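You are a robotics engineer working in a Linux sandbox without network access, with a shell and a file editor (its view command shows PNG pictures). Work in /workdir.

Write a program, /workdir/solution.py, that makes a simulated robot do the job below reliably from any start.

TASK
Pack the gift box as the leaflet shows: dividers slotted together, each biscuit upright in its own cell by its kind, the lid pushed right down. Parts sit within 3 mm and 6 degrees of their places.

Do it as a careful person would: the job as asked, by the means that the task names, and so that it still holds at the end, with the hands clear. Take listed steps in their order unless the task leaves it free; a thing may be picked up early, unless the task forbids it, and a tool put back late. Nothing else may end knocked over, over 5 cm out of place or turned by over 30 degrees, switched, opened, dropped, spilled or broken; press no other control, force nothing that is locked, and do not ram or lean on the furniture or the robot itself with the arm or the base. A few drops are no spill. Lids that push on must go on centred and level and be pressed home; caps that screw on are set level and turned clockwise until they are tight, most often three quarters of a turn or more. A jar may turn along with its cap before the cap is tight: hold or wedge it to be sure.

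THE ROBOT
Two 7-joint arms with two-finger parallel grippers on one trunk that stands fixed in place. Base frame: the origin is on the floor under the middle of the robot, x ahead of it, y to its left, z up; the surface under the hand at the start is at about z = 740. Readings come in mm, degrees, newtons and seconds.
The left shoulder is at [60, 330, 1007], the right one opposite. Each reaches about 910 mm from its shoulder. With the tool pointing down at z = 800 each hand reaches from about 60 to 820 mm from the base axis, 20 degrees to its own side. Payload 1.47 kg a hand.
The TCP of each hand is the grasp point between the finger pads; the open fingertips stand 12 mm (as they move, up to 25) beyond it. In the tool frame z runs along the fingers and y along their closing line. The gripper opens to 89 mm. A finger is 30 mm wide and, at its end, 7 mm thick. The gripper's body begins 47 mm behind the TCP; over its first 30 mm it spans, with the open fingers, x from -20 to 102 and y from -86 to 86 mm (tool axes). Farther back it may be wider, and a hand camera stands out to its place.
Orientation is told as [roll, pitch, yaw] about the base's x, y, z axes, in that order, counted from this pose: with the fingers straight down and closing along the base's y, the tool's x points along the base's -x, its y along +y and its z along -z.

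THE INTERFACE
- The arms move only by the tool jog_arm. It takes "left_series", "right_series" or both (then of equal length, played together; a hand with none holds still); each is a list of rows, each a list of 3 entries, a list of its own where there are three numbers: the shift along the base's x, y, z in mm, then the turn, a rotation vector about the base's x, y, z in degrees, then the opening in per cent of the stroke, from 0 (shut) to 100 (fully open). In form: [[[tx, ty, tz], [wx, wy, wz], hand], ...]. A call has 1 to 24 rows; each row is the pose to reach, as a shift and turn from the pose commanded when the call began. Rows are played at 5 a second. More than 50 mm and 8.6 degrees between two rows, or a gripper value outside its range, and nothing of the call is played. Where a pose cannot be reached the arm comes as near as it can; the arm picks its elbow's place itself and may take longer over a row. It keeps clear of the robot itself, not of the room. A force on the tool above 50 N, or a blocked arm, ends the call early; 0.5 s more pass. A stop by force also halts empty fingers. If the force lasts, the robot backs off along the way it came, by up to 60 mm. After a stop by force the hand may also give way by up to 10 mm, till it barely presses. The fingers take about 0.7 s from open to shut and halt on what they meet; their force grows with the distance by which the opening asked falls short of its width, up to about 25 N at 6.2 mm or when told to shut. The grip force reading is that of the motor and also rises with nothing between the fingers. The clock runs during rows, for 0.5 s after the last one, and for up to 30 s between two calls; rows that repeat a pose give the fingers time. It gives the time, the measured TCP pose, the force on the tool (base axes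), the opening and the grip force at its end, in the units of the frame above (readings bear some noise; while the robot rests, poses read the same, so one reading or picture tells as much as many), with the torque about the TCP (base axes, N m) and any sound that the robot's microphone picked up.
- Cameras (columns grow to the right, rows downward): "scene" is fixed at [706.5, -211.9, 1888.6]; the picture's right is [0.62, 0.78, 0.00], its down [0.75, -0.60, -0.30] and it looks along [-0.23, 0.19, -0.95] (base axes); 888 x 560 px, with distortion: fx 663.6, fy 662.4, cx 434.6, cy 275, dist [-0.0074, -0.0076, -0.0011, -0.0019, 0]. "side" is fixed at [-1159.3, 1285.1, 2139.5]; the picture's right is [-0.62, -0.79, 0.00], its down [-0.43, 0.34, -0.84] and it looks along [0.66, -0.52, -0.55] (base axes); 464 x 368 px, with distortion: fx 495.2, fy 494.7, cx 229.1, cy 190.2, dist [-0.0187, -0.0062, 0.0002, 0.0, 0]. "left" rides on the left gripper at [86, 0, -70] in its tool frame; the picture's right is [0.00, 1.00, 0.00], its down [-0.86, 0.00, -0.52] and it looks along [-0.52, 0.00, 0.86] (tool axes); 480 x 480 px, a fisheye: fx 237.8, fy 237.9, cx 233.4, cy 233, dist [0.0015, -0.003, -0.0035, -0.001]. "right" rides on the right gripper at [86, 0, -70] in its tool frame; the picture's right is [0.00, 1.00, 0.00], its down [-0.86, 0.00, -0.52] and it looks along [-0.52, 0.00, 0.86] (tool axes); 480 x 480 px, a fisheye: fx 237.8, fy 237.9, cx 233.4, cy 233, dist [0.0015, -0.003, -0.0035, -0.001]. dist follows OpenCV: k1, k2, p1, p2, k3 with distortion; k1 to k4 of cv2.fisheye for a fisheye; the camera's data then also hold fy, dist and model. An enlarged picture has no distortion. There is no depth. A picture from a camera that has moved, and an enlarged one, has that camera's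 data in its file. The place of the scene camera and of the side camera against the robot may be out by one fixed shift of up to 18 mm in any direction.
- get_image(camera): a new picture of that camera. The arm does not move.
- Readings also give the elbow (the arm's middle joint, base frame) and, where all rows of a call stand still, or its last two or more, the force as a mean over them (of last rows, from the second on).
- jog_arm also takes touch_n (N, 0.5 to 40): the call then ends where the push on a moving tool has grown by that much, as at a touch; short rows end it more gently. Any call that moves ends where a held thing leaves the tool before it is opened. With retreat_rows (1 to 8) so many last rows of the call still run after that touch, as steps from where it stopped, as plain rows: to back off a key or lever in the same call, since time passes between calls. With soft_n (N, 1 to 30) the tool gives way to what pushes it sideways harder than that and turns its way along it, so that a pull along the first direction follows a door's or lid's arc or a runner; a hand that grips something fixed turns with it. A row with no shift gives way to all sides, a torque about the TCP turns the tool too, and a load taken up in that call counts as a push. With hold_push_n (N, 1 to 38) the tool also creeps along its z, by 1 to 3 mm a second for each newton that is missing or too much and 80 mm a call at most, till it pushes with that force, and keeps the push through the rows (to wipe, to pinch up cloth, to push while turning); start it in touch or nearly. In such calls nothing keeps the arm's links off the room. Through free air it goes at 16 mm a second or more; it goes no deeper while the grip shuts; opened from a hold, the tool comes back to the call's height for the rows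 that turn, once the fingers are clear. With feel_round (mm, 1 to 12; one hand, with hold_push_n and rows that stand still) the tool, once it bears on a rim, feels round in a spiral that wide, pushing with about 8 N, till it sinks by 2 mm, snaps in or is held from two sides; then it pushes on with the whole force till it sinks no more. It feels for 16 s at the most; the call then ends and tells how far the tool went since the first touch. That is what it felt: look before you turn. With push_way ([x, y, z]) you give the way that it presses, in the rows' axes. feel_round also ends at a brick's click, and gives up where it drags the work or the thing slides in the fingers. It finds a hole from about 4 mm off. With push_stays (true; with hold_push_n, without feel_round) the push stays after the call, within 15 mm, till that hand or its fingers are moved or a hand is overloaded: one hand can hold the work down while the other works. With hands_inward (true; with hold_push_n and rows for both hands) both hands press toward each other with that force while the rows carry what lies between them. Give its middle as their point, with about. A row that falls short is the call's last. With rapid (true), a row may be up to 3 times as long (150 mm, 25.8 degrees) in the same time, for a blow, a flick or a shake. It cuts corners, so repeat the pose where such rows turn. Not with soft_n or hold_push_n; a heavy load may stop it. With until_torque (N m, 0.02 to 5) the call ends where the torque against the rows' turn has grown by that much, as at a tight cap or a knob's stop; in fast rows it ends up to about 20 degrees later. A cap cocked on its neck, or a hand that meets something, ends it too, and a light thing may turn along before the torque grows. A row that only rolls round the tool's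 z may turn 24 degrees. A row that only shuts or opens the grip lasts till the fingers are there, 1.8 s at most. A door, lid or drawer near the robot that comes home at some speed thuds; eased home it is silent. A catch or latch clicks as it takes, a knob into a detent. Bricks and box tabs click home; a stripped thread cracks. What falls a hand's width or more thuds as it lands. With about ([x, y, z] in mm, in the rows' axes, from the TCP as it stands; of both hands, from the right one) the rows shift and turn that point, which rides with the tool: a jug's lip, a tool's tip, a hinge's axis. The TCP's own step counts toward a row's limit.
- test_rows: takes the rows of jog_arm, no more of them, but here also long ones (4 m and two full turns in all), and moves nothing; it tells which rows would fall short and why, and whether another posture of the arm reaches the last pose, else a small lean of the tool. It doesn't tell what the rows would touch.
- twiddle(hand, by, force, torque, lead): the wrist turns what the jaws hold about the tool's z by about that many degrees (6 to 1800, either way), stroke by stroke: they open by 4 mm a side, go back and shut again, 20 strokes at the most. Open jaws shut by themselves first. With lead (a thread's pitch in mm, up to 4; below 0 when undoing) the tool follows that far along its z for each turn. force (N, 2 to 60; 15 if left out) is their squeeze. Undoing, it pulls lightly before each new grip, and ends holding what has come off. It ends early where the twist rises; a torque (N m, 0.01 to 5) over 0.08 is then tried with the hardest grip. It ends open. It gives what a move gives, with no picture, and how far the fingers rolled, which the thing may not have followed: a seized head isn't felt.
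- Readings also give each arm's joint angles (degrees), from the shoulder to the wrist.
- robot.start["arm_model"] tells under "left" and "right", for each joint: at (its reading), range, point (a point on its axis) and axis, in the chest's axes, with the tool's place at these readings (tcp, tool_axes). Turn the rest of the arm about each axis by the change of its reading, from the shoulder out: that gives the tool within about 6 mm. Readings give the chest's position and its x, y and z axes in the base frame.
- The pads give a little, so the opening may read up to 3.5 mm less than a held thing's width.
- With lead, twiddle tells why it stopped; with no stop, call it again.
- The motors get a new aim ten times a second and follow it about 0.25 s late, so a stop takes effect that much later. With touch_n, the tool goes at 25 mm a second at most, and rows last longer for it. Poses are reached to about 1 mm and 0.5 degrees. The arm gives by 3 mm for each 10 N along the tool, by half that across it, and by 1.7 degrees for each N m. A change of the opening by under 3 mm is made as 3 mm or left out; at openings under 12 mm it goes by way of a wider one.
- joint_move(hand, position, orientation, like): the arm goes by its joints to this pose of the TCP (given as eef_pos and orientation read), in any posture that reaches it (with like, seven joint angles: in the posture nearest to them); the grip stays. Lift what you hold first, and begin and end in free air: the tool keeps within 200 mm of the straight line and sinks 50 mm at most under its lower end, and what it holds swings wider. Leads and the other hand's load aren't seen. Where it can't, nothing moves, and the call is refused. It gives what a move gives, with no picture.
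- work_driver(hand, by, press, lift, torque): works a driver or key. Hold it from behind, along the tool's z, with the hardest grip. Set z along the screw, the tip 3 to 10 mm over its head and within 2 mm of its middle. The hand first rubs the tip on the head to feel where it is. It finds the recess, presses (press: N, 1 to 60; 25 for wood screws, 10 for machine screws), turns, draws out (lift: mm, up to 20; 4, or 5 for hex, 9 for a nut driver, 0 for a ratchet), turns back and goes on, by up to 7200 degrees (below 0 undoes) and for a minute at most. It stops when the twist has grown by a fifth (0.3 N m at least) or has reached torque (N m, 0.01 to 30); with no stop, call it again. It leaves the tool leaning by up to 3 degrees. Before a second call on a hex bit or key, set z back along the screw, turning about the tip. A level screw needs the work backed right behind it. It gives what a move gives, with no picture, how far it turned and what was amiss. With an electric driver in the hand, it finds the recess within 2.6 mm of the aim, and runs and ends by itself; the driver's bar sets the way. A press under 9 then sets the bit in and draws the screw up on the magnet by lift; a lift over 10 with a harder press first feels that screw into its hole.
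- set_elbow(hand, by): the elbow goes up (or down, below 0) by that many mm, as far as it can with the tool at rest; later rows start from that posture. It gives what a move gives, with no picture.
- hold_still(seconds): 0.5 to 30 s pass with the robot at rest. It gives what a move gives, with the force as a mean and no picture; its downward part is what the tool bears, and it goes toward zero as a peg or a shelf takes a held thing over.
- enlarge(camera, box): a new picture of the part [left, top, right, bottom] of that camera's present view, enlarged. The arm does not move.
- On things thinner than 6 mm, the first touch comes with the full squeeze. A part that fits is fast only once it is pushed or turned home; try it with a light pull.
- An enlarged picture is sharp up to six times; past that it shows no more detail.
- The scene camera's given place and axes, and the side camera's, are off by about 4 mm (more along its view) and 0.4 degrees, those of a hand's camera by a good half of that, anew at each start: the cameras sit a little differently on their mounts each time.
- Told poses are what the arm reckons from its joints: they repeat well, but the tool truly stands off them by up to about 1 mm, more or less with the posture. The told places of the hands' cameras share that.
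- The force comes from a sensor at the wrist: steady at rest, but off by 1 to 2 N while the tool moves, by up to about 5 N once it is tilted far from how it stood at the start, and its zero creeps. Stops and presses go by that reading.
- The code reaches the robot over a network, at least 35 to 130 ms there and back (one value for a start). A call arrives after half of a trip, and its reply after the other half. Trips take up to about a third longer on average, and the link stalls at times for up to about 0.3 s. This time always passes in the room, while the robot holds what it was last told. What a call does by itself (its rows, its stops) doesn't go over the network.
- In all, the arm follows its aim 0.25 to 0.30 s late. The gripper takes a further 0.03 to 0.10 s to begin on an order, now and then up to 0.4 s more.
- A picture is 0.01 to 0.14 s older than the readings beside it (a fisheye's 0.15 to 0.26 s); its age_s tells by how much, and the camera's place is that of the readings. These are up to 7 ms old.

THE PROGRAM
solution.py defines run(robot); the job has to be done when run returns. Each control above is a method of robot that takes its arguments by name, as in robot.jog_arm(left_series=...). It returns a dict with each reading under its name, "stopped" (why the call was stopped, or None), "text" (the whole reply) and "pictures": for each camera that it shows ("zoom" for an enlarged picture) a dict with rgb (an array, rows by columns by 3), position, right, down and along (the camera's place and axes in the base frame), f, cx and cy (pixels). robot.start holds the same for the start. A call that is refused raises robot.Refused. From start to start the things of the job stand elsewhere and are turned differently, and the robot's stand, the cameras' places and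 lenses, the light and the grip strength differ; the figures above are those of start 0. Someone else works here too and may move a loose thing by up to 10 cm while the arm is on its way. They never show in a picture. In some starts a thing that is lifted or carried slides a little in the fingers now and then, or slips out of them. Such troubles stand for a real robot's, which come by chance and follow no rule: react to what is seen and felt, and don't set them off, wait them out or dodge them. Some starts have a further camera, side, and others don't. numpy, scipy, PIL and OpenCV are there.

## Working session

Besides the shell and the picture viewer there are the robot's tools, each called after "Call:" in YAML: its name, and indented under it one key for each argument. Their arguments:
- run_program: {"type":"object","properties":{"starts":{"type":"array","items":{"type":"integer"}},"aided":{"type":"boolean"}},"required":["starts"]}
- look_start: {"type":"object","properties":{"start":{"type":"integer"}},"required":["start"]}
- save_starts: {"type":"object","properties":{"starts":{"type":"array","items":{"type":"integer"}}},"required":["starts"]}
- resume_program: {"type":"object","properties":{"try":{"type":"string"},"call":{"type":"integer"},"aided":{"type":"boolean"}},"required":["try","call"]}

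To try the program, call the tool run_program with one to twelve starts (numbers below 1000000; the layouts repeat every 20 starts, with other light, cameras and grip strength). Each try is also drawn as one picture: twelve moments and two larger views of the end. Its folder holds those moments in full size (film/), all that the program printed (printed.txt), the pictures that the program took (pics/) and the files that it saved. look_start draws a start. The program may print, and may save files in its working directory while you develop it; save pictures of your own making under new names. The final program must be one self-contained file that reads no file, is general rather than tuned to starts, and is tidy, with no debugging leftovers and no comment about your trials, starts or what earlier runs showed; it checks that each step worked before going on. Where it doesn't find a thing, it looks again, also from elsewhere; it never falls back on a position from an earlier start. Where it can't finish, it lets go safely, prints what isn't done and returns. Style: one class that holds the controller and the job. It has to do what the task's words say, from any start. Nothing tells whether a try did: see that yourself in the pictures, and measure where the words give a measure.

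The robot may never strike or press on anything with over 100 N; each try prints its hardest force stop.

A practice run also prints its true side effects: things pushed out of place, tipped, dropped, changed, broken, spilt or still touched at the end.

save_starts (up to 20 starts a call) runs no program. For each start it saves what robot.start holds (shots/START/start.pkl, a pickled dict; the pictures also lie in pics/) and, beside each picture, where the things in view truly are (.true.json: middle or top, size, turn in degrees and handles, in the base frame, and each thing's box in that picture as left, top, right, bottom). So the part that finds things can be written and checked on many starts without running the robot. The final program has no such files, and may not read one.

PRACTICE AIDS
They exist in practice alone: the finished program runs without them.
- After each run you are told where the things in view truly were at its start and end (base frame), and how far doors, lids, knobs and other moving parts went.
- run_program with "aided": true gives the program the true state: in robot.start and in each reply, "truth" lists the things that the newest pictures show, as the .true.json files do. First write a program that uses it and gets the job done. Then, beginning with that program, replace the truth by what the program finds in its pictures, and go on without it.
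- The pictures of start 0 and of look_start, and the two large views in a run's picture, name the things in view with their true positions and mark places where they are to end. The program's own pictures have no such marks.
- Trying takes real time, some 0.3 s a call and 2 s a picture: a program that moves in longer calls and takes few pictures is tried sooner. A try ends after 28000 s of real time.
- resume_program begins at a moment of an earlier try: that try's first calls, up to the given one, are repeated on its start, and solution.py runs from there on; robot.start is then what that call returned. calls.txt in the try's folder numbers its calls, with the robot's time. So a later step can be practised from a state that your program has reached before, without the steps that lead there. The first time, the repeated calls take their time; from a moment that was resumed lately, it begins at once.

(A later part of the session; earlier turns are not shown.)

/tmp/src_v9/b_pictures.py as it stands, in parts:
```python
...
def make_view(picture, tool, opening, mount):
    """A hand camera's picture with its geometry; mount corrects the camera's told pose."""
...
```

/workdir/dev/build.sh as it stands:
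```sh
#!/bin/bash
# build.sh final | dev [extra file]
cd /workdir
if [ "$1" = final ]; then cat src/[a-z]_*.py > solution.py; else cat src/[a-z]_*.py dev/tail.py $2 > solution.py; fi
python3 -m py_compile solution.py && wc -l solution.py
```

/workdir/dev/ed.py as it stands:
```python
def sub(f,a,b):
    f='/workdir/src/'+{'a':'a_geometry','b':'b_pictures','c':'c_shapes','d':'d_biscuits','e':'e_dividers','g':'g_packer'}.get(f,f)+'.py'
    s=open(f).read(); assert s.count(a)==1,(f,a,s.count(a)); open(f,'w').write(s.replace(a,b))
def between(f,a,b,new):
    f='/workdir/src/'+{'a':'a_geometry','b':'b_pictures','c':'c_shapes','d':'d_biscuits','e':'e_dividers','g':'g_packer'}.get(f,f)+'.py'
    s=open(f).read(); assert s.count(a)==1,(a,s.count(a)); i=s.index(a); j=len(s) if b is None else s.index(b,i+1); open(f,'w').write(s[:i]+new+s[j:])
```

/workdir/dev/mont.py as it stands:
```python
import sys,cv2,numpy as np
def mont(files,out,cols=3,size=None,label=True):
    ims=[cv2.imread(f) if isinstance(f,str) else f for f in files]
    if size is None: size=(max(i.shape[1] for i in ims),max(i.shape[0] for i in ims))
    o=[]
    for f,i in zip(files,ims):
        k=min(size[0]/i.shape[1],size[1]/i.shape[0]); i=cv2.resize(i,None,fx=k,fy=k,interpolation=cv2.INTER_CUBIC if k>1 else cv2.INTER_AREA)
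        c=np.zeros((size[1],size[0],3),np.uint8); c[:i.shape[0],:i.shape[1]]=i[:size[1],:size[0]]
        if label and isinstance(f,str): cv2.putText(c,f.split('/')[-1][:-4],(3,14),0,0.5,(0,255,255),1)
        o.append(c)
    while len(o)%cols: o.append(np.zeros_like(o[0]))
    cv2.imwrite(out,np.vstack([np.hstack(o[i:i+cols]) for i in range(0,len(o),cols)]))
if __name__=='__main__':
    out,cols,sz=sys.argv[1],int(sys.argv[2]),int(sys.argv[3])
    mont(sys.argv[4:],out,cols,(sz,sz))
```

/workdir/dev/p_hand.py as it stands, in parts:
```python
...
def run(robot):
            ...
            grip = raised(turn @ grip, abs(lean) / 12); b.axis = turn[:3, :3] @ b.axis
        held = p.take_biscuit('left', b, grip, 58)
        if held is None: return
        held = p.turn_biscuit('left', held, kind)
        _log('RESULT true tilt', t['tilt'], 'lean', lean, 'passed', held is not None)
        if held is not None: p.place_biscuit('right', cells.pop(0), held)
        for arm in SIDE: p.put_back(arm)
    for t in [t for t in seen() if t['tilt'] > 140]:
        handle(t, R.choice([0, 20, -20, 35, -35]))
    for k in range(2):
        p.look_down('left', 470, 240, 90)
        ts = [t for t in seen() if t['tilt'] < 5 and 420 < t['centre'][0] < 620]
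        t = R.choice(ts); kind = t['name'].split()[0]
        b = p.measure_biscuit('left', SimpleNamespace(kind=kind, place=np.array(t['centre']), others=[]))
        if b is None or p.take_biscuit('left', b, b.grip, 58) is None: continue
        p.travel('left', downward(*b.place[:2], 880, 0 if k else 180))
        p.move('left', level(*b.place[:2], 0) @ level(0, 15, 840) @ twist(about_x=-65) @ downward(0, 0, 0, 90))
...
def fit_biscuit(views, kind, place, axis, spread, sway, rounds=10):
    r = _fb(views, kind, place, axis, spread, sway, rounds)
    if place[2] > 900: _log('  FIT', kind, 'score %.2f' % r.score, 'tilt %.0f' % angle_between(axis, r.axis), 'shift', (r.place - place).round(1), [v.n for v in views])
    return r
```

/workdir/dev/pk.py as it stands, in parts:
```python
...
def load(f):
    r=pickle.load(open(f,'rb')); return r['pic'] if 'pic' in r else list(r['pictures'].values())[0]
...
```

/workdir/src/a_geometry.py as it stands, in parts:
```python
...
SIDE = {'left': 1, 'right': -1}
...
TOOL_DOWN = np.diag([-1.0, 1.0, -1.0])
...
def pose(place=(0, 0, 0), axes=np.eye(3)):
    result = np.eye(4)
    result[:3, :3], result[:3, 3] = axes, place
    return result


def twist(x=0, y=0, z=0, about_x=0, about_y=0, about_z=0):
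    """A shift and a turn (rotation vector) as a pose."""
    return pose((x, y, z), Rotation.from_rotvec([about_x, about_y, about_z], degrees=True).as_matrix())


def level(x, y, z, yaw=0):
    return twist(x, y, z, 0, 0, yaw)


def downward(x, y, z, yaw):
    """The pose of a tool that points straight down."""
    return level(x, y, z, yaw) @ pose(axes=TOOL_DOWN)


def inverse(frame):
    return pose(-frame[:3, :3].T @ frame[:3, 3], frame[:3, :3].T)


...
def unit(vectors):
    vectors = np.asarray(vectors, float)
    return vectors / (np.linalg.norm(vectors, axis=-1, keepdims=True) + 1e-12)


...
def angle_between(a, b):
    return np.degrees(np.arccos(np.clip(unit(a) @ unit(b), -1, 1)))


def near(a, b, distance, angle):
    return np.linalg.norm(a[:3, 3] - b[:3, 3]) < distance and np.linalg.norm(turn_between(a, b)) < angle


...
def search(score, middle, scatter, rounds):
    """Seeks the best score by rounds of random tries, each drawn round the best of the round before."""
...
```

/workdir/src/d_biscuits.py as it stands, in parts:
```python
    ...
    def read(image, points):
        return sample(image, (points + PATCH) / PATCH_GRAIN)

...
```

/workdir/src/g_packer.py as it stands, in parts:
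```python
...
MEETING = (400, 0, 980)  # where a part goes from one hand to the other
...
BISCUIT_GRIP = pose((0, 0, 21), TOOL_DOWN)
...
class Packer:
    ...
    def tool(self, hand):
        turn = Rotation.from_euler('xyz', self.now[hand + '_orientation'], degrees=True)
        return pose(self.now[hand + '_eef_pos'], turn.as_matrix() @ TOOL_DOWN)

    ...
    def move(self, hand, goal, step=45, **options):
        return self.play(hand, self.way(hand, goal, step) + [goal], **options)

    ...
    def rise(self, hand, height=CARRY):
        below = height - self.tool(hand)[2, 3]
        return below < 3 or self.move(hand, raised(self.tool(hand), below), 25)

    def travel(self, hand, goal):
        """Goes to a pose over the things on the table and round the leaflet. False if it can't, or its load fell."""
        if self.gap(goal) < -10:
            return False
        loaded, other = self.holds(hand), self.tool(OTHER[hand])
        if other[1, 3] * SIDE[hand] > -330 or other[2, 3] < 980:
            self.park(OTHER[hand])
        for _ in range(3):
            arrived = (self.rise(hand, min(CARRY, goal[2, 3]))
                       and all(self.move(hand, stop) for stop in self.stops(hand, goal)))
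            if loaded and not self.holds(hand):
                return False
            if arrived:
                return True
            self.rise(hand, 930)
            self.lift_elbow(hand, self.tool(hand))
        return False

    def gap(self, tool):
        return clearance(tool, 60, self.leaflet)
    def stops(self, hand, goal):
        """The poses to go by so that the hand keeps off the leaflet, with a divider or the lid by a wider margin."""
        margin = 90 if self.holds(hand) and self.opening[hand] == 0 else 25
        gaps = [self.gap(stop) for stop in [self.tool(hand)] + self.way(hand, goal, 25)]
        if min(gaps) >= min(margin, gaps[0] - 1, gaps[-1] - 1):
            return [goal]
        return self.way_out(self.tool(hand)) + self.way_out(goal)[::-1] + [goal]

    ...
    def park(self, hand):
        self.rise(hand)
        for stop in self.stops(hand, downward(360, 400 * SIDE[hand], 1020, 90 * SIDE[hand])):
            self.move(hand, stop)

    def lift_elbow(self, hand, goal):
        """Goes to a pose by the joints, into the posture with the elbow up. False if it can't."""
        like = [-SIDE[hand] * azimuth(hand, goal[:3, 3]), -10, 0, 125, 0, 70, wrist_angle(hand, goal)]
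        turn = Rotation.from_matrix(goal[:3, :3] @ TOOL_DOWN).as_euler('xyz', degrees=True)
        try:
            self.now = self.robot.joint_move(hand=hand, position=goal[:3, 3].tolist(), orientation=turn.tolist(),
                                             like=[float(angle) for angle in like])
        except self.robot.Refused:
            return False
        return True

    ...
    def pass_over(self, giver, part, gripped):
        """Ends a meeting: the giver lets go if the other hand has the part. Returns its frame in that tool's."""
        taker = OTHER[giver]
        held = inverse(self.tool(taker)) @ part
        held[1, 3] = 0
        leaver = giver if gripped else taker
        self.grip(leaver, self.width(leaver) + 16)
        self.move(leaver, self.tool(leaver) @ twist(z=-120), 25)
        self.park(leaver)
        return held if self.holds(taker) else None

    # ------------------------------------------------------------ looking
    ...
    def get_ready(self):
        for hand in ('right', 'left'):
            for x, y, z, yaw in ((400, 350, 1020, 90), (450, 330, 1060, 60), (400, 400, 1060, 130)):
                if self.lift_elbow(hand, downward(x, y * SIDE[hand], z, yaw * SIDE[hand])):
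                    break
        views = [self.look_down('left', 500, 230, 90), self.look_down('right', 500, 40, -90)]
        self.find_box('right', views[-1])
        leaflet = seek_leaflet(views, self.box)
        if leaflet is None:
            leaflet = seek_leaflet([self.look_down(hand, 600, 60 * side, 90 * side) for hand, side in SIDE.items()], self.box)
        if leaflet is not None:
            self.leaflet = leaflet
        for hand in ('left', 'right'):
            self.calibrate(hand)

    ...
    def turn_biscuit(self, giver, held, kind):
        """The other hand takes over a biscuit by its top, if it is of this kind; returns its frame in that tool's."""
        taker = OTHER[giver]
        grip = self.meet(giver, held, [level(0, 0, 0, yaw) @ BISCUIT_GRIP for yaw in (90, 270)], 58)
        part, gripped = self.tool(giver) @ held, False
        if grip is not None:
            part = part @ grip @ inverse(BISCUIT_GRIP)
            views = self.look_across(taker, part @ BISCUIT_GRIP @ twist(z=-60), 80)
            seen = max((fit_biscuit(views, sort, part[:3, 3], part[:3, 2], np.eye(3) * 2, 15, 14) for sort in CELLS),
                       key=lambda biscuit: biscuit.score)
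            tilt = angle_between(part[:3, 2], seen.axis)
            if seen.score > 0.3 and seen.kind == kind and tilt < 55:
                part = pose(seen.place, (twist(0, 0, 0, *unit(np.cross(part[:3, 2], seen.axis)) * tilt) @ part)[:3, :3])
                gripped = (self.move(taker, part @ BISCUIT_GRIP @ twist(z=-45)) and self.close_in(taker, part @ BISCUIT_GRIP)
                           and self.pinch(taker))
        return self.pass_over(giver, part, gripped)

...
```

View /workdir/v/m.png

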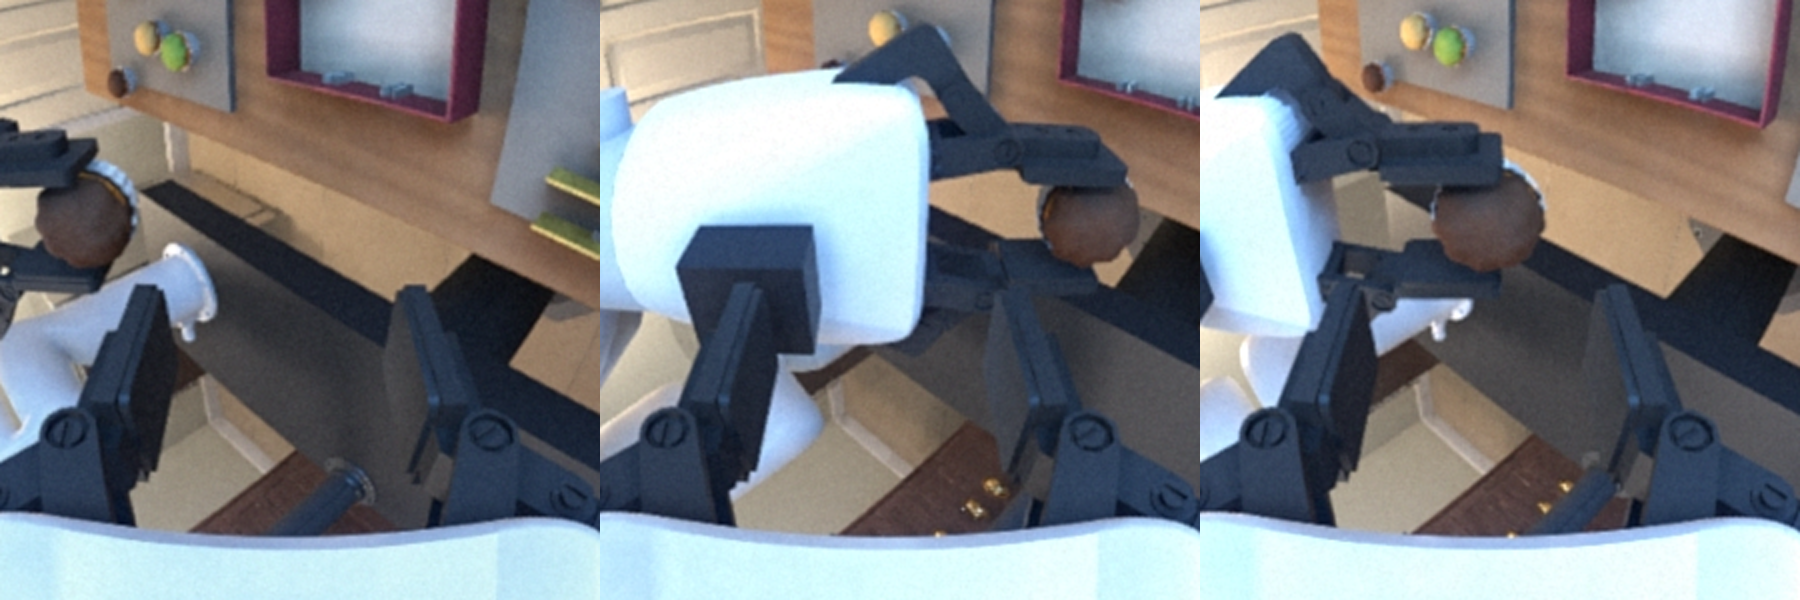

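```bash
cd /workdir; cat dev/lab.py | head -40; cat > /tmp/ho.py <<'E'
import sys,re,glob,pickle
sys.path.insert(0,'/workdir'); 
src=''.join(open(f).read() for f in sorted(glob.glob('/workdir/src/[a-z]_*.py'))); exec(src)
def V(run,n):
    d=pickle.load(open(f'{run}/v{n}.pkl','rb')); h=d['hand']; now=d['now']
    T=pose(now[h+'_eef_pos'],Rotation.from_euler('xyz',now[h+'_orientation'],degrees=True).as_matrix()@TOOL_DOWN)
    return make_view(d['pic'],T,now[h+'_grip_width'],d['mount']),d
for run in sorted(glob.glob('/workdir/runs/038_start*')):
    L=open(run+'/log.txt').read().split('\n')
    for i,l in enumerate(L):
        m=re.search(r'FIT (\w+) score ([\d.]+) tilt (\d+).*\[(\d+), (\d+), (\d+)\]',l)
        if m and float(m[2])>0.55:
            vs=[V(run,int(m[k])) for k in (4,5,6)]
            T=vs[2][0].tool; part=T@twist(z=60)@inverse(BISCUIT_GRIP)
            r=fit_biscuit([v for v,_ in vs],m[1],part[:3,3],part[:3,2],np.eye(3)*2,15,14)
            a=T[:3,:3].T@r.axis
            res=next((x for x in L[i:] if 'RESULT' in x),'').split('RESULT')[-1]
            nxt=next((x for x in L[i:i+25] if 'HELD' in x),'').split('HELD')[-1]
            t=[(t['tilt'],t['yaw']) for t in vs[2][1]['truth'] if t['centre'][2]>900]
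            print(run[-3:],m[1][:4],'x %.0f y %.0f'%(np.degrees(np.arctan2(a[0],-a[2])),np.degrees(np.arctan2(a[1],-a[2]))),t,res,'|',nxt)
E
python3 /tmp/ho.py
```

```text
import glob,pickle,sys,time
sys.path.insert(0,'/workdir/dev')
from mont import mont
for f in sorted(glob.glob('/workdir/src/[a-f]_*.py')): exec(compile(open(f).read(),f,'exec'),globals())
np.set_printoptions(suppress=True,precision=2,linewidth=220)
def rundir(s): return sorted(glob.glob(f'/workdir/runs/*_start{s}'))[-1]
def loadv(f,mount=np.eye(4)):
    d=pickle.load(open(f if f.endswith('.pkl') else f+'.pkl','rb')); h=d['hand']; n=d['now']
    T=pose(n[h+'_eef_pos'],Rotation.from_euler('xyz',n[h+'_orientation'],degrees=True).as_matrix()@TOOL_DOWN)
    v=make_view(d['pic'],T,n[h+'_grip_width'],d.get('mount',mount)); v.truth=d.get('truth'); v.hand=h; v.now=n
    return v
def coll(s,name): return loadv(glob.glob(f'/workdir/runs/01[012]_start{s}')[0]+'/'+name)
def bgr(v,g=0.8): return np.clip(255*(v.rgb[:,:,::-1]/255.)**g,0,255).astype(np.uint8).copy()
def show(ims,cols,size=None): mont(ims,'/workdir/v/m.png',cols,size)
def dots(im,uv,col,k=1,r=1):
    for p in np.reshape(uv,(-1,2)): cv2.circle(im,(int((p[0]+.5)*k*16-8),int((p[1]+.5)*k*16-8)),int(r*16),col,-1,cv2.LINE_AA,4)
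def label(im,t): cv2.putText(im,str(t),(3,13),0,0.45,(0,255,255),1); return im
def overlay(v,form,frame,k=1,reach=3):
    im=cv2.resize(bgr(v),None,fx=k,fy=k,interpolation=cv2.INTER_CUBIC)
    P=np.array([q[0] for q in form.outline(apply(inverse(frame),v.eye))]); dots(im,project(v,apply(frame,P)),(255,0,0),k,0.8)
    t=trace(v,form,frame,reach)
    if len(t.rays): dots(im,project(v,v.eye+100*t.rays@v.camera[:3,:3].T),(0,255,0),k,0.8)
    return im
def old(f,T=None,w=38,mount=np.eye(4)):
    d=pickle.load(open(f+'.pkl','rb')); pic=list(d['pictures'].values())[0]
    R=Rotation.from_matrix(np.column_stack([pic['right'],pic['down'],pic['along']])).as_matrix()
    v=make_view(pic,pose(pic['position'],R)@inverse(pose(CAMERA_PLACE,CAMERA_AXES)),w,mount); v.truth=d.get('truth'); return v
def patch(v,c,half=40,g=0.4):
    a=unit(np.subtract(c,v.eye)); r=unit(np.cross(v.camera[:3,1],a)); d=np.cross(a,r)
    s=np.arange(-half,half,g); return sample(v.rgb,project(v,np.array(c)+s[None,:,None]*r+s[:,None,None]*d))

def L(d,n): return loadv(f'{rundir(d) if "_" not in str(d) else "/workdir/runs/"+d}/v{n}')
import json
_CAM=pose((86,0,-70),Rotation.from_matrix(np.array([[0,1,0],[-0.857,0,-0.515],[-0.515,0,0.857]]).T).as_matrix())
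def picfiles(run): return [f for f in sorted(glob.glob(f'/workdir/runs/{run}/pics/*.png'),key=lambda f:int(f.split('/')[-1].split('_')[0])) if not f.split('/')[-1].startswith('000')]
def P(run,n,w=58):
    f=n if isinstance(n,str) else glob.glob(f'/workdir/runs/{run}/pics/{n:03d}_*.png')[0]
    j=json.load(open(f[:-4]+'.json')); j['rgb']=cv2.imread(f)[:,:,::-1]
    R=Rotation.from_matrix(np.column_stack([j['right'],j['down'],j['along']])).as_matrix()
    v=make_view(j,pose(j['position'],R)@inverse(_CAM),w,np.eye(4)); v.hand='left' if 'left' in f else 'right'; return v
106 pist x -0 y -29 [(90, -20.0)]  true tilt 180 lean 20 passed True | 
115 choc x 5 y 4 [(90, -179.0)]  true tilt 180 lean 0 passed True |  chocolate [ 0.2 -0.7 20.3] yaw 6.7 tilt 7 F 10.3
115 pist x -7 y 1 [(90, 180.0)]  true tilt 180 lean 0 passed True |  pistachio [ 0.8 -0.8 20.2] yaw 61.4 tilt 6 F 9.3
115 vani x -3 y 7 [(69, 7.0)]  true tilt 134 lean 0 passed True |  vanilla s [ 1.2  0.6 20.4] yaw 12.5 tilt 7 F 8.2
126 pist x 2 y 41 [(90, -145.0)]  true tilt 180 lean -35 passed True |  pistachio [ 0.1 -0.5 20.5] yaw -76.5 tilt 7 F 8.0
126 pist x -5 y -1 [(91, -1.0)]  true tilt 180 lean 0 passed True |  pistachio [-0.3  0.3 20.5] yaw -44.0 tilt 6 F 7.7
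135 choc x -1 y 36 [(91, -138.0)]  true tilt 180 lean -35 passed True |  chocolate [ 0.3  0.  19.9] yaw 6.3 tilt 2 F 11.6
135 pist x -7 y 0 [(91, -180.0)]  true tilt 180 lean 0 passed True |  pistachio [ 0.1 -0.2 19.1] yaw 60.2 tilt 7 F 12.3
135 vani x -11 y 6 [(66, -22.0)]  true tilt 134 lean 0 passed True |  vanilla s [-0.  -0.3 20.4] yaw -46.3 tilt 14 F 8.3
146 pist x -0 y -44 [(55, -68.0)]  true tilt 180 lean -35 passed True |  pistachio [-0.8 -0.1 22. ] yaw -76.3 tilt 10 F 8.4
146 pist x -1 y -3 [(90, 0.0)]  true tilt 180 lean 0 passed True |  pistachio [-0.2 -0.4 20.6] yaw -41.5 tilt 3 F 10.3
146 pist x -0 y -3 [(90, 180.0)]  true tilt 180 lean 0 passed True |  pistachio [-1.2  0.4 19.2] yaw -42.6 tilt 2 F 8.8
166 pist x 1 y -29 [(90, -20.0)]  true tilt 180 lean 20 passed True | 
166 choc x -21 y 10 [(45, -70.0)]  true tilt 76 lean 0 passed False | 
t35 choc x 2 y -23 [(70, -178.0)]  true tilt 180 lean -20 passed True |  chocolate [ 1.5 -0.6 19. ] yaw 5.4 tilt 4 F 8.4
t35 pist x -5 y 1 [(90, 180.0)]  true tilt 180 lean 0 passed True |  pistachio [-1.5 -0.3 21.5] yaw 61.2 tilt 3 F 8.8
t55 choc x 2 y 28 [(110, 178.0)]  true tilt 180 lean 20 passed True |  chocolate [ 0.4  0.4 20. ] yaw 6.1 tilt 8 F 8.2
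t55 pist x 6 y -5 [(90, 180.0)]  true tilt 180 lean 0 passed True |  pistachio [-0.   0.6 20.3] yaw 61.2 tilt 7 F 8.2
t55 pist x -5 y -1 [(90, -1.0)]  true tilt 180 lean 0 passed True |  pistachio [ 0.   0.2 18.8] yaw -2.9 tilt 4 F 7.5
t66 pist x -4 y -2 [(90, 180.0)]  true tilt 180 lean 0 passed True |  pistachio [-0.4  0.  21.3] yaw -77.3 tilt 4 F 7.2
t66 pist x -5 y -1 [(90, 180.0)]  true tilt 180 lean 0 passed True |  pistachio [ 0.1  0.6 21.3] yaw -41.1 tilt 4 F 8.7
t66 vani x 3 y -3 [(90, 0.0)]  true tilt 180 lean 0 passed True |  vanilla s [-0.1  0.8 21.3] yaw 71.2 tilt 4 F 8.4
t75 choc x -1 y -45 [(90, 160.0)]  true tilt 180 lean 20 passed True |  chocolate [ 1.   0.4 22.6] yaw 7.0 tilt 24 F 6.6
t75 pist x -2 y 1 [(65, 7.0)]  true tilt 137 lean 0 passed True |  pistachio [ 0.6 -0.2 21.9] yaw 5.3 tilt 9 F 8.2
t75 vani x 7 y 1 [(90, 0.0)]  true tilt 180 lean 0 passed True |  vanilla s [ 0.1 -0.6 21.2] yaw -23.0 tilt 7 F 8.6
t86 pist x 5 y -31 [(90, -20.0)]  true tilt 180 lean 20 passed True | 
t95 choc x 4 y -35 [(90, 165.0)]  true tilt 180 lean 20 passed True |  chocolate [ 0.5 -0.3 23.2] yaw 5.6 tilt 14 F 11.4
t95 pist x -8 y -2 [(68, -8.0)]  true tilt 137 lean 0 passed True |  pistachio [-0.4 -0.3 22. ] yaw -14.4 tilt 6 F 6.6
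t95 pist x -3 y -1 [(90, -180.0)]  true tilt 180 lean 0 passed True |  pistachio [ 0.7  0.  22.2] yaw 49.4 tilt 2 F 9.1
```

```bash
cd /workdir; cp -r src /tmp/src_v10; cat > /tmp/e1.py <<'E'
exec(open('/workdir/dev/ed.py').read())
sub('g','''            tilt = angle_between(part[:3, 2], seen.axis)
            if seen.score > 0.3 and seen.kind == kind and tilt < 55:
                part = pose(seen.place, (twist(0, 0, 0, *unit(np.cross(part[:3, 2], seen.axis)) * tilt) @ part)[:3, :3])
''','''            # It can swivel only about the giver's closing line; half hidden by the fingers, it seems to do so more.
            swivel = -0.75 * np.degrees(np.arctan2(*seen.axis @ part[:3, 1:3]))
            if seen.score > 0.3 and seen.kind == kind and abs(swivel) < 42:
                part = pose(seen.place, part[:3, :3]) @ twist(about_x=swivel)
''')
sub('g','''            self.rise(hand, 930)
            self.lift_elbow(hand, self.tool(hand))
        return False
''','''            self.rise(hand, 930)
            if not self.lift_elbow(hand, self.tool(hand)):
                self.unwind(hand)
        return False
''')
sub('g','''        self.rise(hand)
        for stop in self.stops(hand, downward(360, 400 * SIDE[hand], 1020, 90 * SIDE[hand])):
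            self.move(hand, stop)
''','''        self.rise(hand)
        home = downward(360, 400 * SIDE[hand], 1020, 90 * SIDE[hand])
        for stop in self.stops(hand, home):
            self.move(hand, stop)
        if not near(self.tool(hand), home, 60, 10):
            self.rise(hand, 930)
            self.unwind(hand)

    def unwind(self, hand):
        """Takes the arm by its joints to its own side, into the posture with the elbow up."""
        for x, y, z, yaw in ((400, 350, 1020, 90), (450, 330, 1060, 60), (400, 400, 1060, 130)):
            if self.lift_elbow(hand, downward(x, y * SIDE[hand], z, yaw * SIDE[hand])):
                return
''')
sub('g','''            for x, y, z, yaw in ((400, 350, 1020, 90), (450, 330, 1060, 60), (400, 400, 1060, 130)):
                if self.lift_elbow(hand, downward(x, y * SIDE[hand], z, yaw * SIDE[hand])):
                    break
        views''','''            self.unwind(hand)
        views''')
sub('g','''        leaver = giver if gripped else taker
''','''        leaver, keeper = (giver, taker) if gripped else (taker, giver)
''')
sub('g','''        self.park(leaver)
        return held''','''        self.park(leaver)
        self.travel(keeper, level(0, 100 * SIDE[keeper], 0) @ downward(*MEETING, 90 * SIDE[keeper]))
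        return held''')
E
python3 /tmp/e1.py; sed -i 's/R.choice(\[0, 20, -20, 35, -35\])/R.choice([20, 20, -20, 35, -35])/' dev/p_hand.py; dev/build.sh dev dev/p_hand.py
```

```text
1694 solution.py
```

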